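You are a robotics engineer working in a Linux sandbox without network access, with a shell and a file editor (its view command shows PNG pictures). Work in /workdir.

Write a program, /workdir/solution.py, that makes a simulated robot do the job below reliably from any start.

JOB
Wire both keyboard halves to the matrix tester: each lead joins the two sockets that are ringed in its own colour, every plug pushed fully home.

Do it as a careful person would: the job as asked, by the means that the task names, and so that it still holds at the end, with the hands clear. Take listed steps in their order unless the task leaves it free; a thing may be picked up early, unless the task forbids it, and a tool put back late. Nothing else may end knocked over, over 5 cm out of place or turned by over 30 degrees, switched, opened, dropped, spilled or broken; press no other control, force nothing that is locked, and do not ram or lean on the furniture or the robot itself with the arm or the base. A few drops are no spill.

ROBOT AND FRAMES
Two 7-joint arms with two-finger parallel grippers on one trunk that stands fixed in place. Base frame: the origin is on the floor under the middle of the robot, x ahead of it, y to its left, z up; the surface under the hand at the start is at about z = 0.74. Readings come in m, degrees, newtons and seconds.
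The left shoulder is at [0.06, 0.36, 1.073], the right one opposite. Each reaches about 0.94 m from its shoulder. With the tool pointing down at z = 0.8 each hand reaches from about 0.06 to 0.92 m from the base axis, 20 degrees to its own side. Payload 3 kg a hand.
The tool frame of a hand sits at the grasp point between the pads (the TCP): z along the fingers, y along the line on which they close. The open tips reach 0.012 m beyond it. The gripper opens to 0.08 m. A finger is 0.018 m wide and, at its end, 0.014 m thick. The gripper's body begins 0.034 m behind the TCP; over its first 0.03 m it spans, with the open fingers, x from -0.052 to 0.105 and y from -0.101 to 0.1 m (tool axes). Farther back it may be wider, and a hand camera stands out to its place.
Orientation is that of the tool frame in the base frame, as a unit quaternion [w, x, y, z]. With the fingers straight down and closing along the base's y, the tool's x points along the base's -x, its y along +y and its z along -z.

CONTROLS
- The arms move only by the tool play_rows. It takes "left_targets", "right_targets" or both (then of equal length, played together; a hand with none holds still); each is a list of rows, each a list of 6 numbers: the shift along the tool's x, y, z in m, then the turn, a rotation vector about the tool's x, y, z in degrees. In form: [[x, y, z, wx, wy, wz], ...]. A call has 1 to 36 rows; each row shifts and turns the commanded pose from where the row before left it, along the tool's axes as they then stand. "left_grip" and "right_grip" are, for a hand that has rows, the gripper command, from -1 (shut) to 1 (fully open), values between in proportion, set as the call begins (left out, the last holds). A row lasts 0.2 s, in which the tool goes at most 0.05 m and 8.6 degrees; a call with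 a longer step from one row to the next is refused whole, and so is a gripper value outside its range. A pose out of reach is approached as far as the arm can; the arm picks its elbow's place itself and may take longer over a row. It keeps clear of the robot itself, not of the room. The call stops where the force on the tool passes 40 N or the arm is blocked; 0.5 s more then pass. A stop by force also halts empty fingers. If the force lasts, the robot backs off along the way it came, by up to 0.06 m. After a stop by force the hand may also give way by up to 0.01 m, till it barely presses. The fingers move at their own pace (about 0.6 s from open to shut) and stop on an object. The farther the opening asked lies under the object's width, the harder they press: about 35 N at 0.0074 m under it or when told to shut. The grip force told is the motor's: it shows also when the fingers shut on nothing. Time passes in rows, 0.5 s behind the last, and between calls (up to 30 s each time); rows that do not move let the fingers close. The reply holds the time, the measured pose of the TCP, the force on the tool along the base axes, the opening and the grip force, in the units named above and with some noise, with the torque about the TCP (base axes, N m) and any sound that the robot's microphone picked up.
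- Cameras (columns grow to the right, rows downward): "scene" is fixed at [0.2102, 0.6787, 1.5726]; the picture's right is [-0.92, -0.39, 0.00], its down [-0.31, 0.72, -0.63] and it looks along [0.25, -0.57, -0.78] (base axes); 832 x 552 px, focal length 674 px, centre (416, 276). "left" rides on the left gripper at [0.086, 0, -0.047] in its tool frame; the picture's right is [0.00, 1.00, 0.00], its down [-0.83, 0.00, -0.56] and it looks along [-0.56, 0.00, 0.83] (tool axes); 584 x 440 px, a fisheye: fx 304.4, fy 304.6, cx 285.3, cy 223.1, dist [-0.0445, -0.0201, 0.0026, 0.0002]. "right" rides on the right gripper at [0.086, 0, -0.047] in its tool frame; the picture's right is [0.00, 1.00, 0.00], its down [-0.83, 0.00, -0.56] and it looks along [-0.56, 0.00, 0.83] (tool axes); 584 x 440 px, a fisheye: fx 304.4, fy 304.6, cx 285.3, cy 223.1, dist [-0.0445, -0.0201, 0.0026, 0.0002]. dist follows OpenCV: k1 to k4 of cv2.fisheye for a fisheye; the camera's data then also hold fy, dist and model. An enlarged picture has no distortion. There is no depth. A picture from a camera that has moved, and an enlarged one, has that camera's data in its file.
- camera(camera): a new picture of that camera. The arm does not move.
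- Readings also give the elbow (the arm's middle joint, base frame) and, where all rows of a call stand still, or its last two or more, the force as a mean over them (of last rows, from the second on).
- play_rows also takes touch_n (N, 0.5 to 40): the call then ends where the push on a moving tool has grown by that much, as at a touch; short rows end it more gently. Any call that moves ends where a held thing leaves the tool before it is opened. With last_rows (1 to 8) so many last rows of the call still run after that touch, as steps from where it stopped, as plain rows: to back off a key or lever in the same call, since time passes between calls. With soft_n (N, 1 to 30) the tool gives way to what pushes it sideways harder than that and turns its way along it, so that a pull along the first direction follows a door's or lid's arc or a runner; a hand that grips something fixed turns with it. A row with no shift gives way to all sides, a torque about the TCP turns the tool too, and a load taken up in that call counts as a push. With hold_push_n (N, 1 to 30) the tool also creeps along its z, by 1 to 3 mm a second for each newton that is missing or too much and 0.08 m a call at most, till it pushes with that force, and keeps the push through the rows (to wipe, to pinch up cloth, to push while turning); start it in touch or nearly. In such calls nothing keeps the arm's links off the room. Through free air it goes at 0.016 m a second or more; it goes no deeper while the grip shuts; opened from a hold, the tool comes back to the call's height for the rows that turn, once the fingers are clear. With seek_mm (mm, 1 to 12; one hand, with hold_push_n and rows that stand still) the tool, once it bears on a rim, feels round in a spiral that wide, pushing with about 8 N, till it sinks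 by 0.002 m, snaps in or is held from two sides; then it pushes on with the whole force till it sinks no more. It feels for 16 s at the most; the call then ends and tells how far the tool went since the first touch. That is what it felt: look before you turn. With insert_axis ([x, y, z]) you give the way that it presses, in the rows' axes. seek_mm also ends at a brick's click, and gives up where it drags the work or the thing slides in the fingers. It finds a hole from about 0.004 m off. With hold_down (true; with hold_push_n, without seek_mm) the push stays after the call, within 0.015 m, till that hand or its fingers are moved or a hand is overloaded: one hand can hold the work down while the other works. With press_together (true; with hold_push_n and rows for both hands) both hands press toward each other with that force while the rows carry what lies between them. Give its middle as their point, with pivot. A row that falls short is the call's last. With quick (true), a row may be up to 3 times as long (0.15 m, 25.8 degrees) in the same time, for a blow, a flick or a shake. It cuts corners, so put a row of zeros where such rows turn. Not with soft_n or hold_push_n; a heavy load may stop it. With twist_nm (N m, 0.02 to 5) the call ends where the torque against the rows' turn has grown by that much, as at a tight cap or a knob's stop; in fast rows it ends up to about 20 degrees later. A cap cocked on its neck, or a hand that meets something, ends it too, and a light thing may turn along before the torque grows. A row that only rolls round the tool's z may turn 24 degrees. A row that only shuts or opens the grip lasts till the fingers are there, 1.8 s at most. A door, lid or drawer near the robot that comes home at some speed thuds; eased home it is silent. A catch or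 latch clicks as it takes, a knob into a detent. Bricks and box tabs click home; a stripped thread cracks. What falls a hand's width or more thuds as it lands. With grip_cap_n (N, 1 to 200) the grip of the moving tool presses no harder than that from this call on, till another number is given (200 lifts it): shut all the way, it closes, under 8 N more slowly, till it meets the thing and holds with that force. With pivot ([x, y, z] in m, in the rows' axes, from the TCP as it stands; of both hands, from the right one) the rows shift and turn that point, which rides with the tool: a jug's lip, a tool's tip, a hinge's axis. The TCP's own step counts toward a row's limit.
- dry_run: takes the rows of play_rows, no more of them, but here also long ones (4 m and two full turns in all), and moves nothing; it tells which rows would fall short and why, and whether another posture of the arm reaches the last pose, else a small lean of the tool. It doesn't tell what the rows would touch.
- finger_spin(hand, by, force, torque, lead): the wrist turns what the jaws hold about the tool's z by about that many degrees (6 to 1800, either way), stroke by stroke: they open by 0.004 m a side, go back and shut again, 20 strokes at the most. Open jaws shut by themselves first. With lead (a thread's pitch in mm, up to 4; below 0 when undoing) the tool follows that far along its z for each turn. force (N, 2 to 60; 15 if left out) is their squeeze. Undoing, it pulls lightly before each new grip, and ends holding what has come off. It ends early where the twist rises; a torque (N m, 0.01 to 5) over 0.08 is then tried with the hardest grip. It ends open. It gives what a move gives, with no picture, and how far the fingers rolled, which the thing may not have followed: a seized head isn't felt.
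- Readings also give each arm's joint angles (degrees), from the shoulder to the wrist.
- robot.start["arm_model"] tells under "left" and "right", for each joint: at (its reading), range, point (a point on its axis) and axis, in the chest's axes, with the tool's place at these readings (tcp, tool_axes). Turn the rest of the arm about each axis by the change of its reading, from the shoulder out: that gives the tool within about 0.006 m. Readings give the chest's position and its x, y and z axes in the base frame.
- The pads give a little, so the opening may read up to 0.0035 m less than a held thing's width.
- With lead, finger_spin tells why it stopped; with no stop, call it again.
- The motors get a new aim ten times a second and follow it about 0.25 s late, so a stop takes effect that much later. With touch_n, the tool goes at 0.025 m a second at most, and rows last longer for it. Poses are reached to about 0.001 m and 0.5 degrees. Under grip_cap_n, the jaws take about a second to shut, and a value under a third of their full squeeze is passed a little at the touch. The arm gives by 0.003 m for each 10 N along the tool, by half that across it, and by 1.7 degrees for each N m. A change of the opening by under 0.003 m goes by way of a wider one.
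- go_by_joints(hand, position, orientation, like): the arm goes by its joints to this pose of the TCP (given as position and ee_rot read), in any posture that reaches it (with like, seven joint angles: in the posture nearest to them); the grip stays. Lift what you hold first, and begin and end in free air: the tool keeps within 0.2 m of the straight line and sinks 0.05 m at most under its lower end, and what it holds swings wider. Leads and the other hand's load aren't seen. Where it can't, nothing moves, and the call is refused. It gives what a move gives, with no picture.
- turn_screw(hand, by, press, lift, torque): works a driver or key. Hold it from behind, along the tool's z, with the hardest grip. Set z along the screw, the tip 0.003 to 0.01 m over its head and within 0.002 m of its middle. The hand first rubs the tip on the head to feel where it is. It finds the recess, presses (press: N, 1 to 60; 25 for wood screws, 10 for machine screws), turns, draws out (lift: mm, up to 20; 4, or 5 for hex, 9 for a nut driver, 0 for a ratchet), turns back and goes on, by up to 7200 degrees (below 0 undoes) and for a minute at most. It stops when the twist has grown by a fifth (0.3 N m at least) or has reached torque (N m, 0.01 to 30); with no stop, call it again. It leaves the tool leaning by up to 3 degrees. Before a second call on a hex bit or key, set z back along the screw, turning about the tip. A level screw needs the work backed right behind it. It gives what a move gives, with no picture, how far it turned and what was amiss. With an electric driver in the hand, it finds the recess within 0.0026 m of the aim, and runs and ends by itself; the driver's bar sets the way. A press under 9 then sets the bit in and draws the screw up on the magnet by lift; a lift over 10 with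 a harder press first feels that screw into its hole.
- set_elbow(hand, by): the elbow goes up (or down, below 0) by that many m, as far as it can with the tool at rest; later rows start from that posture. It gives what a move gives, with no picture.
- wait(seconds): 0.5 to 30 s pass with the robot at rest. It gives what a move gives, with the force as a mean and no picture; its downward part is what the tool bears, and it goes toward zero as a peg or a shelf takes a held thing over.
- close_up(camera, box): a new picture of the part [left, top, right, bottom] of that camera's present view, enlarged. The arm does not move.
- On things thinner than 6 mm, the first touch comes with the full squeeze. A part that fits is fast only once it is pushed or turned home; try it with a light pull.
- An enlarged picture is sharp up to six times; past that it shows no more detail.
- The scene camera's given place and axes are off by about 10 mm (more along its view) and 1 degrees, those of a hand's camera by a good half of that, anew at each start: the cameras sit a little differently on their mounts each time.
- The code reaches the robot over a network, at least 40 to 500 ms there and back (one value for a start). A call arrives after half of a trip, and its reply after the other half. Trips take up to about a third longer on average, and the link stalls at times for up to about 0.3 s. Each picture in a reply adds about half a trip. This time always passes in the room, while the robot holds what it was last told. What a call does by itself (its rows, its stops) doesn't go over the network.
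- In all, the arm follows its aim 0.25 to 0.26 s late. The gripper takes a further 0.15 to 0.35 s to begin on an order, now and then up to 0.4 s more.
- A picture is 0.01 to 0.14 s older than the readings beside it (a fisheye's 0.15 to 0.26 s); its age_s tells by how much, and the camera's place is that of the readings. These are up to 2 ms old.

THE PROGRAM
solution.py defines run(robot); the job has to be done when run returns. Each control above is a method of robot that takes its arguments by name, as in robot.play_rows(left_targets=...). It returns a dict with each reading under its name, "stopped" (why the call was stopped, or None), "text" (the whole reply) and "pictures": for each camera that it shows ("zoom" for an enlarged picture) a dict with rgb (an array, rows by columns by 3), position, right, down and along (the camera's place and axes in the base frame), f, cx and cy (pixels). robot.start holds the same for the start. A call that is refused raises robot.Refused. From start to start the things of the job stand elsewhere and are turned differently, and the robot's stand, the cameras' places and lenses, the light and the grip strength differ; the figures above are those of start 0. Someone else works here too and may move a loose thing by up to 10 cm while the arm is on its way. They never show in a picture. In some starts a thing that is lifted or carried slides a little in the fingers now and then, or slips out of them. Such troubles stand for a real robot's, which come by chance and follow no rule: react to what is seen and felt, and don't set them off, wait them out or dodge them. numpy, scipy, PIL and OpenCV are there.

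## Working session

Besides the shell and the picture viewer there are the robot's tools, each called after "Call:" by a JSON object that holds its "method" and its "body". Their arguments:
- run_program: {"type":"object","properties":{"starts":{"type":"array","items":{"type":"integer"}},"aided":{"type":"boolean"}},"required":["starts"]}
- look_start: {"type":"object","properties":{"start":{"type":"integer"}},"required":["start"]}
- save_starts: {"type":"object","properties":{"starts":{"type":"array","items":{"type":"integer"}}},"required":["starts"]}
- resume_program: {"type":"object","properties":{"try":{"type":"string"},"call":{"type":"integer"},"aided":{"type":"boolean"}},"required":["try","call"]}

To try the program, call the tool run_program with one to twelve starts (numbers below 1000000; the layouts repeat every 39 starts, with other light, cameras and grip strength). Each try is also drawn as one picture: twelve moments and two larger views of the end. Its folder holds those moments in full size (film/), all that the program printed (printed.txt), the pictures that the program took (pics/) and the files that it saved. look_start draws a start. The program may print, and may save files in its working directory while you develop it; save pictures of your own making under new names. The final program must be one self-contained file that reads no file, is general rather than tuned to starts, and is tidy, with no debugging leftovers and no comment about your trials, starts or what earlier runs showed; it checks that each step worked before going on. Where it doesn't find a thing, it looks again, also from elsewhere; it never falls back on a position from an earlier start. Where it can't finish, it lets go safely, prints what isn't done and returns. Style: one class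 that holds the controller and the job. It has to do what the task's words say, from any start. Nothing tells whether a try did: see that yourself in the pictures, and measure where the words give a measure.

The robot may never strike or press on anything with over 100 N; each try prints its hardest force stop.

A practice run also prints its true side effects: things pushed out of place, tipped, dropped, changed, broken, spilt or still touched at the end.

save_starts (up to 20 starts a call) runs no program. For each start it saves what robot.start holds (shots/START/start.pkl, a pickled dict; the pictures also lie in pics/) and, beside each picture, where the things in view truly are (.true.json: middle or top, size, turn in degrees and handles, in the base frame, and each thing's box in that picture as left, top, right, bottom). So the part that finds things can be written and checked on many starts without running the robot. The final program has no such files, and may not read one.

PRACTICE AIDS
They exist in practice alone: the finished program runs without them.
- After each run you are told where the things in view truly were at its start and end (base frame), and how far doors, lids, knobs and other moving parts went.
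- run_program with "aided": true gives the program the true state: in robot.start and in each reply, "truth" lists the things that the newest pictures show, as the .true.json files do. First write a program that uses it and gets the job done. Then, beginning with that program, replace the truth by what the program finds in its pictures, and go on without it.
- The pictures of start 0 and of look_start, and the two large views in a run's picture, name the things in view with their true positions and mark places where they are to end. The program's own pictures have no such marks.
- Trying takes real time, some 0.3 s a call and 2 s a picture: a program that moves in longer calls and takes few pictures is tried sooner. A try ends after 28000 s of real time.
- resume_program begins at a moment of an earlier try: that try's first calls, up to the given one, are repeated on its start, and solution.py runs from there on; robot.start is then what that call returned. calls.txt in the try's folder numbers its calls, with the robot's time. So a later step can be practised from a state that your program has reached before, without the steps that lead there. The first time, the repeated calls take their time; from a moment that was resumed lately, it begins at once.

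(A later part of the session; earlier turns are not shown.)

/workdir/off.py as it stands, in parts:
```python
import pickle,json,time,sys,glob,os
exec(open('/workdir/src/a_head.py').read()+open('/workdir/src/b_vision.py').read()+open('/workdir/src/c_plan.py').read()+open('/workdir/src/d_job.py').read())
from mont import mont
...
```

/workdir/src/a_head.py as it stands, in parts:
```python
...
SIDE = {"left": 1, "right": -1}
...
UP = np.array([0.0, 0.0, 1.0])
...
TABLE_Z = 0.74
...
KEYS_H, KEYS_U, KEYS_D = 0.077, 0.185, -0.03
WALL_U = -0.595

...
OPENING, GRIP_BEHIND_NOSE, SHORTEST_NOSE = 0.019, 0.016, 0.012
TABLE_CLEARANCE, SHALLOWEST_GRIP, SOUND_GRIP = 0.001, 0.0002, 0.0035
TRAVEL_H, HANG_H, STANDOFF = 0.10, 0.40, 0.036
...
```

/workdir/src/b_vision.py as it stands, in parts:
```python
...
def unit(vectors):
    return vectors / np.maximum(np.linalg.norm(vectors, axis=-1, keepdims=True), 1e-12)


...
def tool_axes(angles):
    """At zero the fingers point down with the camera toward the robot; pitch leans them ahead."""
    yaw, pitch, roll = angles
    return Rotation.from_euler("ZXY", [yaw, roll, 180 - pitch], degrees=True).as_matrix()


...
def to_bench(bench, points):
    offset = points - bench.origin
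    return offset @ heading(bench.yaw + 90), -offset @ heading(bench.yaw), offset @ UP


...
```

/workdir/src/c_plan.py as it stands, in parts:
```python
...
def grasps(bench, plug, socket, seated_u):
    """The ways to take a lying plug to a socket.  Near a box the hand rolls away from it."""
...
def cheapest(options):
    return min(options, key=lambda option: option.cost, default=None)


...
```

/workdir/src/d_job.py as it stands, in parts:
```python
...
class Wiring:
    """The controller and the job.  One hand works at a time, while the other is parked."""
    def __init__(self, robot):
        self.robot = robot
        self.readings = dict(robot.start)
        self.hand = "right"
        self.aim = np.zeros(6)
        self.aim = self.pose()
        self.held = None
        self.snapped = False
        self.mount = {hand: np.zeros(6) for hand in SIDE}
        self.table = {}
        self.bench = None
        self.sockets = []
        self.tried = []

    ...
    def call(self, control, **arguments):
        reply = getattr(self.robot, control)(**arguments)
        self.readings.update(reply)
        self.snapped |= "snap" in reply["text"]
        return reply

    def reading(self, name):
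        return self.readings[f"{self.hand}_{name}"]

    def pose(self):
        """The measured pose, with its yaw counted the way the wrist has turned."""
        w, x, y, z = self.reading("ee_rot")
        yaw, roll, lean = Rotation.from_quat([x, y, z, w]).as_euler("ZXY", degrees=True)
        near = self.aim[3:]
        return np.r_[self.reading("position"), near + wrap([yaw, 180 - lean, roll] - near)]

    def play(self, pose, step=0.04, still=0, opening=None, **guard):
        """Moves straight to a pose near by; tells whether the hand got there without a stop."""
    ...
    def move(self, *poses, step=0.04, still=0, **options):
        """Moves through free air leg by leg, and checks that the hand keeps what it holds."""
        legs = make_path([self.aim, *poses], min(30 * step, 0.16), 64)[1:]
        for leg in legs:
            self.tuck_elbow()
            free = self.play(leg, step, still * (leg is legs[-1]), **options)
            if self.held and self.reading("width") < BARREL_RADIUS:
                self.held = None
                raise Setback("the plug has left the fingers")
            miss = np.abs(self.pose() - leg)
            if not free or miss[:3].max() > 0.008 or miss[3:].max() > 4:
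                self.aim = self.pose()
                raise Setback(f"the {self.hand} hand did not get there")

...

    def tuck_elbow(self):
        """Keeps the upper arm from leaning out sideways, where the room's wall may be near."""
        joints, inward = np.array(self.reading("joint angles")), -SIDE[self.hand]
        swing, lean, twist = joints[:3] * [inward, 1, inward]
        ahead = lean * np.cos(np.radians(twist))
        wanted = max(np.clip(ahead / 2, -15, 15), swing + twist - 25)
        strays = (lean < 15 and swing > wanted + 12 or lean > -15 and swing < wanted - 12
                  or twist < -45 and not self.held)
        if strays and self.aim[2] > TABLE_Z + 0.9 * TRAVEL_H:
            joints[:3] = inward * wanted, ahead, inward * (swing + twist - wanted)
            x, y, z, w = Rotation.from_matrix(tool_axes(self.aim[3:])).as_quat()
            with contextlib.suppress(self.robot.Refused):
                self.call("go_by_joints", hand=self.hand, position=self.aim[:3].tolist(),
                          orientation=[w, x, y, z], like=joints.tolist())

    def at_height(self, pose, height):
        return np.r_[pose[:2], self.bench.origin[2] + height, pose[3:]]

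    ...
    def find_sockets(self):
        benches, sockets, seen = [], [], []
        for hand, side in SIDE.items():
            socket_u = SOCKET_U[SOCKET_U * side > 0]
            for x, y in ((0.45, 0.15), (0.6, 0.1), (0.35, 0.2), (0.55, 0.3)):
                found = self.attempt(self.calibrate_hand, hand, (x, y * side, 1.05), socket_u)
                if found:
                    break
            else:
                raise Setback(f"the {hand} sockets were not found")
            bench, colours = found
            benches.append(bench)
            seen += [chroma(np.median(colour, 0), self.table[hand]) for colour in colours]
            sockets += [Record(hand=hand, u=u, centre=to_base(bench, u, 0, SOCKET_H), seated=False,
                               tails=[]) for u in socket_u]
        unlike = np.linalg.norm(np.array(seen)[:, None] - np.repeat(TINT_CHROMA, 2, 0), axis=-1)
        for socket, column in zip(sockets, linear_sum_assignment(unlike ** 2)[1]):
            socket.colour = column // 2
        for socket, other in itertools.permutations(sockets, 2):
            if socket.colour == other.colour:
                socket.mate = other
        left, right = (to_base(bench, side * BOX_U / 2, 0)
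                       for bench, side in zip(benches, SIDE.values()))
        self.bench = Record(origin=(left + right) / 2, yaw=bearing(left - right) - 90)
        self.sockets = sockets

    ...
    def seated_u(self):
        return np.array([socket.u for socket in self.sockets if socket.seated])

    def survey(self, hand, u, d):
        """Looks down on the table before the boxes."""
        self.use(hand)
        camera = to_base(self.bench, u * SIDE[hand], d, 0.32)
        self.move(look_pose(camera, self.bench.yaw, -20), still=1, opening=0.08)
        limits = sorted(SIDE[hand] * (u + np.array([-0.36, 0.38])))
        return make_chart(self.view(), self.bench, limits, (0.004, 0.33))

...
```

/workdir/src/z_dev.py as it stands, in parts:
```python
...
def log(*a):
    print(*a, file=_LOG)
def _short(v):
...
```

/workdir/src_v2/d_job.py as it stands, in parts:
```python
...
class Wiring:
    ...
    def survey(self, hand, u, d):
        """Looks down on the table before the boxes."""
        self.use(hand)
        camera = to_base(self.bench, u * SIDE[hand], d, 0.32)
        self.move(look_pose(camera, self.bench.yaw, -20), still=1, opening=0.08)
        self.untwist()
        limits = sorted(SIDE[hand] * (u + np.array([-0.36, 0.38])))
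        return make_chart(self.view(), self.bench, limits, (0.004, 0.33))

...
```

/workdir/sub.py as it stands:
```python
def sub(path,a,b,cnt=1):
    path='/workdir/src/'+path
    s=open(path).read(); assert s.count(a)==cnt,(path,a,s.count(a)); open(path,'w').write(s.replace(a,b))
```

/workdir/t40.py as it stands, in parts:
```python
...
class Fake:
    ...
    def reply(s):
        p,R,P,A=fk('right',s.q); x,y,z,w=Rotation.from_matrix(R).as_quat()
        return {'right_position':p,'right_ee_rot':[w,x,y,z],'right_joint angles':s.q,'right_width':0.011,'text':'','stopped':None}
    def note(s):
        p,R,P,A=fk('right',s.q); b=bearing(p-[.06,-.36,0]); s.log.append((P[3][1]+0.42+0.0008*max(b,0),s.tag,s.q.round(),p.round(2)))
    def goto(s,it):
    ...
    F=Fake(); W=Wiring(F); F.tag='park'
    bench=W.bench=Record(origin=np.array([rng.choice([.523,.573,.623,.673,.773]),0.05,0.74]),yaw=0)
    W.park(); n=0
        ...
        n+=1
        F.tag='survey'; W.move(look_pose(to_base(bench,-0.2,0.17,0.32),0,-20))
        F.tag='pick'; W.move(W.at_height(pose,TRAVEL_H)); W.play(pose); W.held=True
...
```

```bash
cd /workdir; python3 - <<'E'
from sub import sub
s=open('src/d_job.py').read()
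a=s.index('    def tuck_elbow'); b=s.index('    def at_height')
s=s[:a]+'''    def swing_upper_arm(self, by):
        """Turns the arm's first joint by that much and the third back; the hand stays in place."""
        like = self.reading("joint angles") + by * np.array([1, 0, -1, 0, 0, 0, 0])
        x, y, z, w = Rotation.from_matrix(tool_axes(self.aim[3:])).as_quat()
        with contextlib.suppress(self.robot.Refused):
            if self.call("go_by_joints", hand=self.hand, position=self.aim[:3].tolist(),
                         orientation=[w, x, y, z], like=like.tolist())["stopped"]:
                self.aim = self.pose()

    def spare_wall(self):
        """Keeps the upper arm from leaning out toward the wall on the right when that is near."""
        swing, lean, twist = self.reading("joint angles")[:3]
        wanted = max(np.clip(lean / 2, -15, 15), swing + twist - 25)
        strays = lean < 15 and swing > wanted + 12 or lean > -15 and swing < wanted - 12
        room = to_bench(self.bench, self.reading("elbow"))[0] - WALL_U
        if strays and room < ELBOW_ROOM and self.aim[2] > TABLE_Z + 0.9 * TRAVEL_H:
            self.swing_upper_arm(np.clip(wanted - swing, -35, 35))

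    def untwist(self):
        """Brings an elbow that has wandered far to one side back over the shoulder."""
        twist = self.reading("joint angles")[2]
        if abs(twist) > 35:
            self.swing_upper_arm(twist)

'''+s[b:]
open('src/d_job.py','w').write(s)
sub('d_job.py','''            self.tuck_elbow()
''','''            self.spare_wall()
''')
sub('d_job.py','''        limits = sorted(SIDE[hand] * (u''','''        self.untwist()
        limits = sorted(SIDE[hand] * (u''')
sub('d_job.py','''        self.bench = None
''','''        self.bench = Record(origin=np.array([0.65, 0.05, TABLE_Z]), yaw=0)
''')
sub('d_job.py','''((0.45, 0.15), (0.6, 0.1), (0.35, 0.2), (0.55, 0.3))''','''((0.56, 0.15), (0.45, 0.15), (0.65, 0.1), (0.45, 0.3))''')
sub('a_head.py','''WALL_U = -0.595''','''WALL_U, ELBOW_ROOM = -0.595, 0.23''')
sub('a_head.py','''0.001, 0.0002, 0.0035''','''0.0017, 0.0002, 0.003''')
E
grep -n "ELBOW_ROOM" src/*; sed -i "s/'right_width':0.011,/'right_width':0.011,'right_elbow':P[3],/; s/bench=W.bench=Record(origin=np.array(\[rng.choice(\[.523,.573,.623,.673,.773\]),0.05,0.74\])/bench=W.bench=Record(origin=np.array([rng.choice([.523,.573,.623,.673,.773]),CY,0.74])/; s/P\[3\]\[1\]+0.42+/P[3][1]+0.47-CY+/; s/^rng=/CY=float(sys.argv[3]); rng=/" t40.py; for cy in 0.05 0 -0.05; do timeout 180 python3 t40.py 2 50 $cy | cut -c1-200 | sed -n '1,4p;$p'; done
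```

```text
src/a_head.py:43:WALL_U, ELBOW_ROOM = -0.595, 0.23
src/d_job.py:94:        if strays and room < ELBOW_ROOM and self.aim[2] > TABLE_Z + 0.9 * TRAVEL_H:
-0.151 park [-130.   55.  135.  150.  -36.   78.   29.] [ 0.4  -0.38  1.08] 0.573 5 70 0.002
-0.106 carry [-71.  39.  75. 147. -64.  42.  57.] [ 0.47 -0.27  0.84] 0.523 8 68 0.003
-0.063 pick [-45.  28.  28. 147. -56.  15. 103.] [ 0.47 -0.41  0.75] 0.573 6 70 0.006
-0.019 pick [-74.  28. 104. 136. -17.  69.  44.] [ 0.42 -0.15  0.99] 0.523 10 71 0.008
resets 6.510204081632653 dev 0.010981893081574781
FAIL [0.573 0.    0.74 ] [ 0.304  0.005  0.753 89.109  0.     0.   ] -0.279 namespace(point=array([0.405, 0.035, 0.746]), yaw=np.float64(-69.77405770907563)) [  0.489  -0.22    0.887 -69.995  -0.954  
FAIL [0.523 0.    0.74 ] [  0.244  -0.119   0.753 101.913   0.      0.   ] -0.057 namespace(point=array([ 0.412, -0.387,  0.746]), yaw=np.float64(79.89444804613584)) [  0.223  -0.096   0.843 102.9    
-0.125 pick [-82.  41.  51. 144. -78.  32. 126.] [ 0.45 -0.48  0.75] 0.523 9 72 0.009
-0.115 park [-127.   58.  133.  150.  -38.   80.   31.] [ 0.4  -0.38  1.08] 0.623 3 73 0.008
resets 3.5625 dev 0.00945408680759239
FAIL [ 0.623 -0.05   0.74 ] [   0.348   -0.456    0.753 -112.785    0.       0.   ] -0.243 namespace(point=array([0.463, 0.024, 0.746]), yaw=np.float64(-71.2455739921055)) [   0.355   -0.433    0.841 
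-0.109 park [-118.   67.  129.  149.  -46.   88.   38.] [ 0.4  -0.38  1.08] 0.623 2 71 0.008
0.023 carry [ 45. -42. -35. 164. -28.  56. -76.] [ 0.37 -0.29  0.99] 0.573 2 71 0.005
0.040 carry [ 23. -60. -21. 153. -18.  86. -41.] [ 0.33 -0.39  1.14] 0.523 2 68 0.009
resets 0.7551020408163265 dev 0.00994554125333382
```

```bash
cd /workdir; python3 - <<'E'
import re,glob,numpy as np,collections
big=[];tw={'l':[],'r':[]};cnt=collections.Counter()
for run in sorted(glob.glob('runs/014_start*')):
    q=None;ctx=''
    for l in open(run+'/log.txt'):
        if l.startswith('> '): ctx=l.split()[1]
        m=re.match(r'  #(\d+) t=\S+ (.) \d+ rows \((.*?)\).* j3=(\S+) ',l)
        if m: q=np.array(m[4].split(','),float); h=m[2]; pose=m[3]; tw[h].append((q[2],run[9:],m[1],ctx,q.tolist()))
        m=re.match(r'  #(\d+) go_by_joints \{\} \[(.*?)\] \[(.*?)\] ',l)
        if m and q is not None:
            new=np.array(m[3].split(),float); cnt[h,ctx]+=1
            if ctx=='carry': big.append((abs(new[0]-q[0]),run[9:],m[1],h,q.tolist(),new[:3].tolist()))
for b in sorted(big)[::-1][:10]: print(b)
for h in tw:
    v=np.array([x[0] for x in tw[h]]); print(h,np.percentile(v,[0,0.2,1,5,50,95,99,99.8,100]))
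print(cnt)
seen=set()
for x in sorted(tw['r'],key=lambda x:-abs(x[0])):
    if (x[1],int(x[2])//25) not in seen and abs(x[0])>48: seen.add((x[1],int(x[2])//25)); print(x)
E
sed -n "/#176 /,/#184 /p" runs/014_start39/log.txt | grep "#" | sed -E 's/ err.* w [0-9.]+//' | cut -c1-150
```

```text
(np.float64(117.0), 'start54', '478', 'r', [-95.0, -14.0, 113.0, 54.0], [22.0, 4.0, -9.0])
(np.float64(57.0), 'start49', '227', 'l', [64.0, -4.0, -37.0, -49.0], [7.0, -3.0, 20.0])
(np.float64(43.0), 'start44', '90', 'l', [48.0, -2.0, -33.0, -61.0], [5.0, -2.0, 9.0])
(np.float64(41.0), 'start47', '307', 'l', [-38.0, -8.0, 51.0, -53.0], [3.0, -5.0, 12.0])
(np.float64(37.0), 'start49', '73', 'r', [-43.0, -7.0, 56.0, 56.0], [-6.0, -4.0, 18.0])
(np.float64(34.0), 'start40', '517', 'r', [44.0, 5.0, -51.0, 83.0], [10.0, 4.0, -18.0])
(np.float64(31.0), 'start39', '194', 'l', [-85.0, -62.0, 104.0, 27.0], [-54.0, -35.0, 71.0])
(np.float64(28.0), 'start54', '537', 'r', [-31.0, -9.0, 62.0, 71.0], [-3.0, -6.0, 32.0])
(np.float64(28.0), 'start47', '502', 'r', [35.0, -1.0, -45.0, 87.0], [7.0, -1.0, -17.0])
(np.float64(27.0), 'start39', '124', 'l', [32.0, 10.0, -15.0, 110.0], [5.0, 10.0, 10.0])
l [-72.    -33.748 -17.87   -6.     25.     47.     56.    100.87  112.   ]
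r [-51.  -36.  -28.6 -19.    5.   28.   50.  142.  142. ]
Counter({('l', 'carry'): 255, ('l', 'park'): 182, ('l', 'pick'): 134, ('r', 'carry'): 120, ('r', 'park'): 97, ('l', 'survey'): 58, ('r', 'pick'): 40, ('l', 'inspect'): 26, ('r', 'survey'): 9, ('r', 'inspect'): 6, ('l', 'calibrate_hand'): 4, ('l', 'unplug'): 2, ('r', 'calibrate_hand'): 2})
(np.float64(142.0), 'start49', '507', 'carry', [-127.0, -29.0, 142.0, -25.0])
(np.float64(113.0), 'start54', '477', 'carry', [-95.0, -14.0, 113.0, 54.0])
(np.float64(62.0), 'start54', '536', 'carry', [-31.0, -9.0, 62.0, 71.0])
(np.float64(59.0), 'start54', '474', 'carry', [-23.0, -43.0, 59.0, 72.0])
(np.float64(56.0), 'start49', '72', 'carry', [-43.0, -7.0, 56.0, 56.0])
(np.float64(54.0), 'start42', '191', 'carry', [-14.0, -22.0, 54.0, 82.0])
(np.float64(-51.0), 'start40', '516', 'carry', [44.0, 5.0, -51.0, 83.0])
  #176 t=325/614 l 4 rows (0.6105 0.0622 0.9147 0.5 -11.4 -0.1) j3=-18,44,54,47 ey=0.373  grip=1  
  #177 go_by_joints {} [-13.  25.  49.  99. -31.  67.  47.] [ -7.  36.  40.  99. -18.  64.  39.] [-0.  -0.3 -0. ] 326.2 None None
  #178 t=328/616 l 5 rows (0.5668 0.1513 0.9861 0.4 -20.0 -0.1) j3=-20,21,44,28 ey=0.365  grip=1  
  #179 camera {'camera': 'left'}
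  #181 t=332/623 l 8 rows (0.5116 0.1801 0.9119 52.9 -9.9 0.0) j3=-20,7,40,66 ey=0.346  grip=-0.53  
  #182 go_by_joints {} [ -3.   6.  22. 138.   8.  40.  66.] [ -5.   6.  25. 138.  11.  41.  64.] [-0.1 -0.2 -0.2] 333.8 None None
  #183 t=337/627 l 9 rows (0.4548 0.2082 0.8397 105.8 0.0 0.2) j3=55,9,-31,118 ey=0.288  grip=-0.53  
  #184 camera {'camera': 'left'}
```

```bash
cd /workdir; python3 - <<'E'
from sub import sub
sub('d_job.py','''        """Keeps the upper arm from leaning out toward the wall on the right when that is near."""''','''        """Keeps the right upper arm from leaning out toward the wall beside it."""''')
sub('d_job.py','''        room = to_bench(self.bench, self.reading("elbow"))[0] - WALL_U
        if strays and room < ELBOW_ROOM and self.aim[2] > TABLE_Z + 0.9 * TRAVEL_H:
''','''        if self.hand == "right" and strays and self.aim[2] > TABLE_Z + 0.9 * TRAVEL_H:
''')
sub('d_job.py','''        self.bench = Record(origin=np.array([0.65, 0.05, TABLE_Z]), yaw=0)
''','''        self.bench = None
''')
sub('d_job.py','abs(twist) > 35','abs(twist) > 25')
sub('a_head.py','''WALL_U, ELBOW_ROOM = -0.595, 0.23''','''WALL_U = -0.595''')
E
sed -i "s/W.move(look_pose(to_base(bench,-0.2,0.17,0.32),0,-20))/W.move(look_pose(to_base(bench,-0.2,0.17,0.32),0,-20)); W.untwist()/" t40.py; for seed in 2 3 4; do timeout 180 python3 t40.py $seed 60 0.05 | cut -c1-200 | sed -n '1,5p;$p'; done
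```

```text
0.014 carry [-17.  15.   0. 165. -32.   0. 106.] [ 0.38 -0.41  0.77] 0.573 11 67 0.002
0.016 carry [-17.  17.   4. 161. -24.   3. 113.] [ 0.41 -0.4   0.76] 0.573 13 68 0.002
0.020 carry [-14.  15.  -2. 166. -21.  -1. 103.] [ 0.37 -0.41  0.77] 0.523 12 71 0.003
0.023 carry [-15.  18.   6. 158. -22.   5.  97.] [ 0.43 -0.38  0.76] 0.523 13 72 0.003
0.024 pick [-12.  19.  -0. 162.  -1.  -1.  95.] [ 0.4  -0.43  0.75] 0.673 7 73 0.002
resets 8.333333333333334 dev 0.006491360521568026
-0.001 carry [-21.  15.  -4. 166. -50.  -1. 131.] [ 0.36 -0.42  0.76] 0.523 15 70 0.003
0.007 pick [-17.  19.   0. 160. -21.   0.  81.] [ 0.4  -0.43  0.75] 0.523 13 70 0.001
0.012 carry [-18.  16.   2. 163. -35.   1. 129.] [ 0.39 -0.4   0.76] 0.573 11 71 0.002
0.022 carry [-15.  17.   3. 161. -20.   2.  95.] [ 0.41 -0.4   0.76] 0.623 9 71 0.010
0.023 pick [-12.  21.   1. 156.  -5.   3.  95.] [ 0.44 -0.42  0.75] 0.523 11 67 0.001
resets 8.483333333333333 dev 0.03322815764017828
FAIL [0.523 0.05  0.74 ] [   0.361   -0.304    0.753 -111.429    0.       0.   ] -0.057 namespace(point=array([ 0.362, -0.324,  0.746]), yaw=np.float64(71.00261961568435)) [   0.351   -0.299    0.837 
0.006 carry [-19.  15.  -1. 165. -33.  -1.  90.] [ 0.37 -0.42  0.77] 0.523 12 71 0.008
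0.008 carry [-18.  17.   0. 162. -22.   0.  90.] [ 0.39 -0.43  0.76] 0.573 13 71 0.002
0.011 carry [-17.  15.  -2. 165. -57.  -1. 142.] [ 0.36 -0.39  0.76] 0.523 18 70 0.007
0.021 pick [-13.  21.   2. 155. -12.   4.  94.] [ 0.44 -0.41  0.75] 0.573 10 71 0.009
resets 8.728813559322035 dev 0.015359572714283702
```

```bash
cd /workdir; cat > src/y_faults.py <<'E'


# ---- fault injection (development only)
_FR = [None]
_FETCHED = [0]
_play0 = Wiring.play
def _play(self, pose, *a, **k):
    if _FR[0] is None:
        _FR[0] = np.random.default_rng(int(abs(self.robot.start["left_position"][0] * 1e4 + self.robot.start["left_force"][0] * 10)) + FAULT_SEED)
    if self.held and "touch_n" not in k and "opening" not in k and self.aim[2] > 0.80 and _FR[0].random() < FAULT_P:
        log("!! FAULT drop at", _short(self.aim))
        self.call("play_rows", **{self.hand + "_targets": [[0.0] * 6], self.hand + "_grip": -0.6})
        self.call("play_rows", **{self.hand + "_targets": [[0.0] * 6], self.hand + "_grip": -1})
    return _play0(self, pose, *a, **k)
Wiring.play = _play
_close0 = Wiring.close_on_plug
def _close(self, nose, axis):
    if self.aim[2] < 0.765 and _FR[0].random() < FAULT_SLIDE:
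        along, up, tilt = _FR[0].uniform(-0.005, 0.005), _FR[0].uniform(0, 0.003), _FR[0].uniform(-8, 12)
        log("!! FAULT slide %.1f %.1f %.0f" % (along * 1e3, up * 1e3, tilt))
        before = self.pose()
        self.play(self.aim + np.r_[along * axis + up * UP, 0, tilt, 0], step=0.002, touch_n=4)
        _close0(self, nose, axis)
        centred = tool_axes(before[3:]) * [1, 0, 1]
        self.held = Record(nose=(nose - before[:3]) @ centred, axis=unit(axis @ centred))
        self.play(self.aim + np.r_[0.008 * UP, 0, 0, 0]); self.play(self.aim - np.r_[0, 0, 0, 0, tilt, 0])
    else:
        _close0(self, nose, axis)
Wiring.close_on_plug = _close
_choices0 = Wiring.choices
def _choices1(self, chart, sockets):
    r = _choices0(self, chart, sockets)
    f = [g for g in r if g.fetch and not g.doubtful]
    if FAULT_FETCH and not _FETCHED[0] and r:
        for socket in sockets:
            other = Record(**{**vars(socket), "hand": "left" if socket.hand == "right" else "right"})
            for g in r:
                if g.socket is socket and g.landing and not g.doubtful and not _FETCHED[0] and len(self.tried) > 6:
                    alt = cheapest([x for x in grasps(self.bench, g.plug, socket, self.seated_u()) if x.hand != socket.hand])
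                    if alt:
                        g.hand, g.pose, g.cost, g.fetch = alt.hand, alt.pose, -1, True
                        _FETCHED[0] = 1
                        log("!! FAULT fetch")
    return r
Wiring.choices = _choices1
E
cat > build.sh <<'E'
#!/bin/sh
cd /workdir
cat src/a_head.py src/b_vision.py src/c_plan.py src/d_job.py > solution.py
if [ "$1" = faults ]; then echo "FAULT_P, FAULT_SLIDE, FAULT_FETCH, FAULT_SEED = $2" >> solution.py; cat src/y_faults.py >> solution.py; fi
if [ "$1" != final ]; then cat src/z_dev.py >> solution.py; fi
python3 -m py_compile solution.py && wc -l solution.py
E
./build.sh faults "0.025, 0.2, 1, 0"
```

```text
1252 solution.py
```

Call:
{"method": "run_program", "body": {"starts": [78,80,81,83,86,88,93,94], "aided": true}}

```text
start 78: the program ran to its end; ended at 1011 s after 632 calls; force stops 0; side effects: none; picture: runs/015_start78/film.png
truly, at the start (base frame, m): red lead middle [0.518, 0.162, 0.743]; red plug middle [0.514, -0.013, 0.746], turned -2.0 degrees; red plug middle [0.523, 0.337, 0.746], turned -2.0 degrees; orange lead middle [0.41, 0.226, 0.743]; orange plug middle [0.43, 0.052, 0.746], turned 6.0 degrees; orange plug middle [0.39, 0.4, 0.746], turned 6.0 degrees; yellow lead middle [0.633, 0.187, 0.743]; yellow plug middle [0.65, 0.013, 0.746], turned 5.0 degrees; yellow plug middle [0.617, 0.361, 0.746], turned 5.0 degrees; green lead middle [0.579, 0.19, 0.743]; green plug middle [0.594, 0.016, 0.746], turned 2.0 degrees; green plug middle [0.563, 0.364, 0.746], turned 5.0 degrees; blue lead middle [0.57, -0.359, 0.743]; blue plug middle [0.606, -0.188, 0.746], turned -12.0 degrees; blue plug middle [0.533, -0.531, 0.746], turned -12.0 degrees; purple lead middle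 [0.421, -0.221, 0.743]
truly, at the end (base frame, m): red lead middle [0.576, 0.161, 0.759]; red plug middle [0.662, 0.08, 0.778], turned -90.0 degrees; red plug middle [0.662, 0.23, 0.778], turned -131.0 degrees; orange lead middle [0.587, 0.153, 0.766]; orange plug middle [0.662, 0.266, 0.778], turned -97.0 degrees; orange plug middle [0.662, 0.044, 0.778], turned 16.0 degrees; yellow lead middle [0.576, 0.088, 0.757]; yellow plug middle [0.662, 0.158, 0.778], turned -155.0 degrees; yellow plug middle [0.662, 0.008, 0.778], turned -4.0 degrees; green lead middle [0.588, 0.079, 0.764]; green plug middle [0.662, 0.194, 0.778], turned 90.0 degrees; green plug middle [0.662, -0.028, 0.778], turned 92.0 degrees; blue lead middle [0.59, -0.187, 0.758]; blue plug middle [0.662, -0.294, 0.778], turned 90.0 degrees; blue plug middle [0.662, -0.072, 0.778], turned 90.0 degrees; purple lead middle [0.575, -0.178, 0.758]
Setback: the plug has left the fingers
Setback: the plug has left the fingers
All eight leads are wired.

start 80: the program ran to its end; ended at 1144 s after 749 calls; force stops 0; side effects: none; picture: runs/015_start80/film.png
truly, at the start (base frame, m): red lead middle [0.561, 0.163, 0.743]; red plug middle [0.613, -0.004, 0.746], turned 18.0 degrees; red plug middle [0.509, 0.33, 0.746], turned 17.0 degrees; orange lead middle [0.425, 0.252, 0.743]; orange plug middle [0.436, 0.077, 0.746], turned 3.0 degrees; orange plug middle [0.414, 0.427, 0.746], turned 3.0 degrees; yellow lead middle [0.594, 0.271, 0.743]; yellow plug middle [0.551, 0.101, 0.746], turned -101.0 degrees; yellow plug middle [0.636, 0.44, 0.746], turned -14.0 degrees; green lead middle [0.447, 0.321, 0.743]; green plug middle [0.471, 0.148, 0.746], turned 8.0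 degrees; green plug middle [0.423, 0.495, 0.746], turned 8.0 degrees; blue lead middle [0.584, -0.165, 0.743]; blue plug middle [0.533, 0.002, 0.746], turned 17.0 degrees; blue plug middle [0.635, -0.333, 0.746], turned 16.0 degrees; purple lead middle [0.458, -0.104, 0.743]
truly, at the end (base frame, m): red lead middle [0.579, 0.25, 0.759]; red plug middle [0.662, 0.18, 0.778], turned 90.0 degrees; red plug middle [0.662, 0.33, 0.778], turned 90.0 degrees; orange lead middle [0.587, 0.259, 0.764]; orange plug middle [0.662, 0.144, 0.778], turned 36.0 degrees; orange plug middle [0.662, 0.366, 0.778], turned -10.0 degrees; yellow lead middle [0.576, 0.188, 0.756]; yellow plug middle [0.662, 0.108, 0.778], turned 120.0 degrees; yellow plug middle [0.662, 0.258, 0.778], turned -90.0 degrees; green lead middle [0.589, 0.179, 0.763]; green plug middle [0.662, 0.294, 0.778], turned 90.0 degrees; green plug middle [0.662, 0.072, 0.778], turned 54.0 degrees; blue lead middle [0.592, -0.084, 0.756]; blue plug middle [0.662, 0.028, 0.778], turned 82.0 degrees; blue plug middle [0.662, -0.194, 0.778], turned -75.0 degrees; purple lead middle [0.576, -0.076, 0.758]
Setback: the plug does not go in
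Setback: the right hand did not get there
Setback: the right hand did not get there
Setback: the right hand did not get there
Setback: the hand met something on its way down
Setback: the plug has left the fingers
Setback: the plug has left the fingers
Setback: the plug has left the fingers
All eight leads are wired.

start 81: the program ran to its end; ended at 1079 s after 665 calls; force stops 0; side effects: none; picture: runs/015_start81/film.png
truly, at the start (base frame, m): red lead middle [0.509, 0.299, 0.743]; red plug middle [0.51, 0.124, 0.746], turned -1.0 degrees; red plug middle [0.509, 0.474, 0.746], turned 0.0 degrees; orange lead middle [0.331, 0.349, 0.743]; orange plug middle [0.32, 0.175, 0.746], turned -4.0 degrees; orange plug middle [0.341, 0.524, 0.746], turned -4.0 degrees; yellow lead middle [0.439, 0.275, 0.743]; yellow plug middle [0.443, 0.1, 0.746], turned 1.0 degrees; yellow plug middle [0.436, 0.45, 0.746], turned 1.0 degrees; green lead middle [0.295, 0.206, 0.743]; green plug middle [0.287, 0.031, 0.746], turned -3.0 degrees; green plug middle [0.303, 0.381, 0.746], turned -3.0 degrees; blue lead middle [0.522, -0.157, 0.743]; blue plug middle [0.503, 0.017, 0.746], turned 6.0 degrees; blue plug middle [0.541, -0.331, 0.746], turned 6.0 degrees; purple lead middle [0.349, -0.255, 0.744]
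truly, at the end (base frame, m): red lead middle [0.476, 0.259, 0.756]; red plug middle [0.562, 0.18, 0.778], turned -90.0 degrees; red plug middle [0.562, 0.33, 0.778], turned -103.0 degrees; orange lead middle [0.488, 0.253, 0.763]; orange plug middle [0.562, 0.366, 0.778], turned 92.0 degrees; orange plug middle [0.562, 0.144, 0.778], turned -65.0 degrees; yellow lead middle [0.475, 0.19, 0.76]; yellow plug middle [0.562, 0.258, 0.778], turned -98.0 degrees; yellow plug middle [0.562, 0.108, 0.778], turned 99.0 degrees; green lead middle [0.487, 0.182, 0.767]; green plug middle [0.562, 0.294, 0.778], turned 22.0 degrees; green plug middle [0.562, 0.072, 0.778], turned 118.0 degrees; blue lead middle [0.49, -0.085, 0.757]; blue plug middle [0.562, -0.194, 0.778], turned 89.0 degrees; blue plug middle [0.562, 0.028, 0.778], turned 91.0 degrees; purple lead middle [0.475, -0.089, 0.763]
Setback: the plug has left the fingers
Setback: the plug is not seen well between the fingers
All eight leads are wired.

start 83: the program ran to its end; ended at 1186 s after 618 calls; force stops 0; side effects: none; picture: runs/015_start83/film.png
truly, at the start (base frame, m): red lead middle [0.522, 0.278, 0.743]; red plug middle [0.465, 0.114, 0.746], turned -11.0 degrees; red plug middle [0.581, 0.441, 0.746], turned -10.0 degrees; orange lead middle [0.346, 0.221, 0.743]; orange plug middle [0.33, 0.047, 0.746], turned -6.0 degrees; orange plug middle [0.362, 0.395, 0.746], turned -6.0 degrees; yellow lead middle [0.538, 0.244, 0.744]; yellow plug middle [0.558, 0.072, 0.746], turned 2.0 degrees; yellow plug middle [0.507, 0.416, 0.746], turned 2.0 degrees; green lead middle [0.415, 0.243, 0.743]; green plug middle [0.404, 0.069, 0.746], turned -4.0 degrees; green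 plug middle [0.426, 0.418, 0.746], turned -4.0 degrees; blue lead middle [0.524, -0.194, 0.744]; blue plug middle [0.482, -0.024, 0.746], turned 7.0 degrees; blue plug middle [0.562, -0.364, 0.746], turned 3.0 degrees; purple lead middle [0.488, -0.302, 0.743]
truly, at the end (base frame, m): red lead middle [0.525, 0.261, 0.757]; red plug middle [0.612, 0.33, 0.778], turned -145.0 degrees; red plug middle [0.612, 0.18, 0.778], turned 90.0 degrees; orange lead middle [0.537, 0.253, 0.766]; orange plug middle [0.612, 0.366, 0.778], turned 108.0 degrees; orange plug middle [0.612, 0.144, 0.778], turned 98.0 degrees; yellow lead middle [0.526, 0.187, 0.757]; yellow plug middle [0.612, 0.258, 0.778], turned 93.0 degrees; yellow plug middle [0.612, 0.108, 0.778], turned 88.0 degrees; green lead middle [0.537, 0.182, 0.767]; green plug middle [0.612, 0.294, 0.778], turned 87.0 degrees; green plug middle [0.612, 0.072, 0.778], turned 85.0 degrees; blue lead middle [0.541, -0.085, 0.758]; blue plug middle [0.612, -0.194, 0.778], turned -82.0 degrees; blue plug middle [0.612, 0.028, 0.778], turned 148.0 degrees; purple lead middle [0.525, -0.079, 0.759]
Setback: the plug has left the fingers
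All eight leads are wired.

start 86: the program ran to its end; ended at 1289 s after 785 calls; force stops 0; side effects: none; picture: runs/015_start86/film.png
truly, at the start (base frame, m): red lead middle [0.627, 0.154, 0.743]; red plug middle [0.615, -0.021, 0.746], turned -4.0 degrees; red plug middle [0.639, 0.328, 0.746], turned -4.0 degrees; orange lead middle [0.503, 0.198, 0.743]; orange plug middle [0.519, 0.024, 0.746], turned 3.0 degrees; orange plug middle [0.487, 0.372, 0.746], turned 5.0 degrees; yellow lead middle [0.69, 0.219, 0.743]; yellow plug middle [0.644, 0.05, 0.746], turned -16.0 degrees; yellow plug middle [0.735, 0.388, 0.746], turned -16.0 degrees; green lead middle [0.573, 0.175, 0.743]; green plug middle [0.557, 0.001, 0.746], turned -5.0 degrees; green plug middle [0.588, 0.35, 0.746], turned -5.0 degrees; blue lead middle [0.735, -0.246, 0.743]; blue plug middle [0.728, -0.071, 0.746], turned 2.0 degrees; blue plug middle [0.741, -0.421, 0.746], turned 2.0 degrees; purple lead middle [0.508, -0.246, 0.743]
truly, at the end (base frame, m): red lead middle [0.676, 0.165, 0.759]; red plug middle [0.762, 0.23, 0.778], turned 90.0 degrees; red plug middle [0.762, 0.08, 0.778], turned 90.0 degrees; orange lead middle [0.687, 0.151, 0.767]; orange plug middle [0.762, 0.044, 0.778], turned 95.0 degrees; orange plug middle [0.762, 0.266, 0.778], turned -89.0 degrees; yellow lead middle [0.675, 0.085, 0.757]; yellow plug middle [0.762, 0.158, 0.778], turned 91.0 degrees; yellow plug middle [0.762, 0.008, 0.778], turned -37.0 degrees; green lead middle [0.688, 0.084, 0.774]; green plug middle [0.762, -0.028, 0.778], turned 90.0 degrees; green plug middle [0.762, 0.194, 0.778], turned 90.0 degrees; blue lead middle [0.698, -0.185, 0.754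]; blue plug middle [0.762, -0.072, 0.778], turned 92.0 degrees; blue plug middle [0.762, -0.294, 0.778], turned -117.0 degrees; purple lead middle [0.675, -0.178, 0.758]
Setback: the plug has left the fingers
Setback: the plug has left the fingers
Setback: the plug has left the fingers
Setback: the plug is out of reach
Setback: the plug is out of reach
Setback: the left hand did not get there
Setback: the fingers did not close on one plug
Setback: the plug has left the fingers
Setback: the plug has left the fingers
All eight leads are wired.

start 88: the program ran to its end; ended at 1893 s after 1262 calls; force stops 3, the hardest at 303 N; side effects: none; picture: runs/015_start88/film.png
truly, at the start (base frame, m): red lead middle [0.384, 0.167, 0.744]; red plug middle [0.406, -0.004, 0.746], turned 24.0 degrees; red plug middle [0.4, 0.34, 0.746], turned -9.0 degrees; orange lead middle [0.383, 0.23, 0.742]; orange plug middle [0.448, 0.069, 0.746], turned 16.0 degrees; orange plug middle [0.32, 0.394, 0.746], turned 22.0 degrees; yellow lead middle [0.504, 0.219, 0.743]; yellow plug middle [0.524, 0.045, 0.746], turned 6.0 degrees; yellow plug middle [0.484, 0.393, 0.746], turned 6.0 degrees; green lead middle [0.347, 0.146, 0.743]; green plug middle [0.356, -0.029, 0.746], turned 3.0 degrees; green plug middle [0.338, 0.32, 0.746], turned 5.0 degrees; blue lead middle [0.438, -0.35, 0.743]; blue plug middle [0.415, -0.176, 0.746], turned 7.0 degrees; blue plug middle [0.461, -0.523, 0.746], turned 7.0 degrees; purple lead middle [0.298, -0.329, 0.743]
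truly, at the end (base frame, m): red lead middle [0.472, 0.164, 0.774]; red plug middle [0.561, 0.23, 0.778], turned 94.0 degrees; red plug middle [0.561, 0.08, 0.778], turned 87.0 degrees; orange lead middle [0.487, 0.155, 0.773]; orange plug middle [0.562, 0.044, 0.778], turned -91.0 degrees; orange plug middle [0.562, 0.266, 0.778], turned -90.0 degrees; yellow lead middle [0.479, 0.099, 0.774]; yellow plug middle [0.562, 0.158, 0.778], turned -90.0 degrees; yellow plug middle [0.562, 0.008, 0.778], turned 90.0 degrees; green lead middle [0.49, 0.082, 0.772]; green plug middle [0.562, 0.194, 0.778], turned 89.0 degrees; green plug middle [0.562, -0.028, 0.778], turned -78.0 degrees; blue lead middle [0.488, -0.185, 0.762]; blue plug middle [0.562, -0.294, 0.778], turned 127.0 degrees; blue plug middle [0.562, -0.072, 0.778], turned 61.0 degrees; purple lead middle [0.474, -0.179, 0.76]
Setback: the plug has left the fingers
Setback: the plug has left the fingers
Setback: the plug does not lie as it was seen
Setback: the plug does not lie as it was seen
Setback: the hand met something on its way down
Setback: something is in the fingers' way
Setback: the left hand did not get there
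Setback: the left hand did not get there
Setback: the left hand did not get there
Setback: the plug does not lie as it was seen
Setback: the plug has left the fingers
Setback: the left hand did not get there
Setback: the plug does not lie as it was seen
Setback: the plug does not lie as it was seen
Setback: the plug does not lie as it was seen
Setback: the hand met something on its way down
Setback: the plug does not lie as it was seen
Setback: the plug does not lie as it was seen
Setback: the plug does not lie as it was seen
Setback: the plug does not lie as it was seen
Setback: the left hand did not get there
Setback: the plug does not lie as it was seen
Setback: the hand met something on its way down
Setback: the plug does not lie as it was seen
Setback: the hand met something on its way down
Setback: the plug does not lie as it was seen
Setback: the plug does not lie as it was seen
Setback: the fingers did not close on one plug
Setback: the hand met something on its way down
Setback: the hand met something on its way down
Setback: the hand met something on its way down
Setback: the left hand did not get there
All eight leads are wired.

start 93: the program ran to its end; ended at 985 s after 636 calls; force stops 0; side effects: none; picture: runs/015_start93/film.png
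truly, at the start (base frame, m): red lead middle [0.484, 0.174, 0.743]; red plug middle [0.477, -0.001, 0.746], turned -3.0 degrees; red plug middle [0.492, 0.349, 0.746], turned -3.0 degrees; orange lead middle [0.233, 0.172, 0.743]; orange plug middle [0.235, -0.003, 0.746], turned 0.0 degrees; orange plug middle [0.23, 0.347, 0.746], turned 0.0 degrees; yellow lead middle [0.427, 0.205, 0.743]; yellow plug middle [0.44, 0.03, 0.746], turned 4.0 degrees; yellow plug middle [0.415, 0.38, 0.746], turned 4.0 degrees; green lead middle [0.287, 0.25, 0.743]; green plug middle [0.321, 0.079, 0.746], turned 12.0 degrees; green plug middle [0.252, 0.422, 0.746], turned 11.0 degrees; blue lead middle [0.483, -0.313, 0.743]; blue plug middle [0.478, -0.138, 0.746], turned 1.0 degrees; blue plug middle [0.487, -0.488, 0.746], turned 1.0 degrees; purple lead middle [0.257, -0.267, 0.743]
truly, at the end (base frame, m): red lead middle [0.425, 0.209, 0.757]; red plug middle [0.512, 0.28, 0.778], turned 91.0 degrees; red plug middle [0.512, 0.13, 0.778], turned 90.0 degrees; orange lead middle [0.437, 0.204, 0.766]; orange plug middle [0.512, 0.316, 0.778], turned 98.0 degrees; orange plug middle [0.512, 0.094, 0.778], turned -140.0 degrees; yellow lead middle [0.425, 0.139, 0.76]; yellow plug middle [0.512, 0.058, 0.778], turned -100.0 degrees; yellow plug middle [0.512, 0.208, 0.778], turned 92.0 degrees; green lead middle [0.437, 0.132, 0.766]; green plug middle [0.512, 0.244, 0.778], turned -120.0 degrees; green plug middle [0.512, 0.022, 0.778], turned -129.0 degrees; blue lead middle [0.44, -0.137, 0.76]; blue plug middle [0.512, -0.022, 0.778], turned -89.0 degrees; blue plug middle [0.512, -0.244, 0.778], turned -153.0 degrees; purple lead middle [0.424, -0.131, 0.761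]
Setback: the plug has left the fingers
Setback: the plug has left the fingers
All eight leads are wired.

start 94: the program ran to its end; ended at 1921 s after 1316 calls; force stops 0; side effects: none; picture: runs/015_start94/film.png
truly, at the start (base frame, m): red lead middle [0.667, 0.053, 0.744]; red plug middle [0.732, -0.11, 0.747], turned -64.0 degrees; red plug middle [0.62, 0.22, 0.746], turned 15.0 degrees; orange lead middle [0.563, 0.144, 0.744]; orange plug middle [0.61, -0.024, 0.746], turned 14.0 degrees; orange plug middle [0.505, 0.309, 0.746], turned 16.0 degrees; yellow lead middle [0.672, 0.181, 0.743]; yellow plug middle [0.657, 0.007, 0.746], turned -92.0 degrees; yellow plug middle [0.685, 0.355, 0.746], turned -5.0 degrees; green lead middle [0.55, 0.144, 0.743]; green plug middle [0.507, -0.02, 0.746], turned -4.0 degrees; green plug middle [0.587, 0.308, 0.746], turned 1.0 degrees; blue lead middle [0.708, -0.195, 0.742]; blue plug middle [0.715, -0.02, 0.746], turned 2.0 degrees; blue plug middle [0.717, -0.369, 0.746], turned 5.0 degrees; purple lead middle [0.505, -0.322, 0.743]
truly, at the end (base frame, m): red lead middle [0.675, 0.158, 0.758]; red plug middle [0.762, 0.23, 0.778], turned 96.0 degrees; red plug middle [0.762, 0.08, 0.778], turned 70.0 degrees; orange lead middle [0.687, 0.16, 0.767]; orange plug middle [0.762, 0.044, 0.778], turned -90.0 degrees; orange plug middle [0.762, 0.266, 0.778], turned -90.0 degrees; yellow lead middle [0.683, 0.082, 0.756]; yellow plug middle [0.762, 0.158, 0.778], turned -90.0 degrees; yellow plug middle [0.762, 0.008, 0.778], turned -90.0 degrees; green lead middle [0.691, 0.077, 0.761]; green plug middle [0.762, 0.194, 0.778], turned 90.0 degrees; green plug middle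 [0.762, -0.028, 0.778], turned 80.0 degrees; blue lead middle [0.708, -0.148, 0.743]; blue plug middle [0.722, 0.026, 0.746], turned -8.0 degrees; blue plug middle [0.713, -0.323, 0.746], turned 2.0 degrees; purple lead middle [0.675, -0.176, 0.759]
Setback: the plug has left the fingers
Setback: the plug has left the fingers
Setback: the plug has left the fingers
Setback: the plug has left the fingers
Setback: the plug has left the fingers
Setback: the plug has left the fingers
Setback: the hand met something on its way down
Setback: the fingers did not close on one plug
Setback: no plug can be taken
Setback: no plug can be taken
Setback: no plug can be taken
Setback: no plug can be taken
Setback: no plug can be taken
Setback: no plug can be taken
Setback: no plug can be taken
Setback: no plug can be taken
Setback: no plug can be taken
Setback: no plug can be taken
Setback: no plug can be taken
Setback: no plug can be taken
Setback: no plug can be taken
Setback: no plug can be taken
Setback: no plug can be taken
Setback: no plug can be taken
Setback: no plug can be taken
Setback: no plug can be taken
Setback: no plug can be taken
Setback: no plug can be taken
Setback: no plug can be taken
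Setback: no plug can be taken
Setback: no plug can be taken
Setback: no plug can be taken
Setback: no plug can be taken
Setback: no plug can be taken
Setback: no plug can be taken
Setback: no plug can be taken
Setback: no plug can be taken
Setback: no plug can be taken
Setback: the right hand did not get there
Setback: no plug can be taken
Setback: no plug can be taken
Setback: no plug can be taken
Setback: no plug can be taken
Setback: no plug can be taken
Setback: no plug can be taken
Setback: no plug can be taken
Setback: no plug can be taken
Setback: no plug can be taken
Setback: no plug can be taken
Setback: no plug can be taken
Setback: no plug can be taken
Setback: no plug can be taken
Setback: no plug can be taken
The job is not done.  Leads not wired: blue
```

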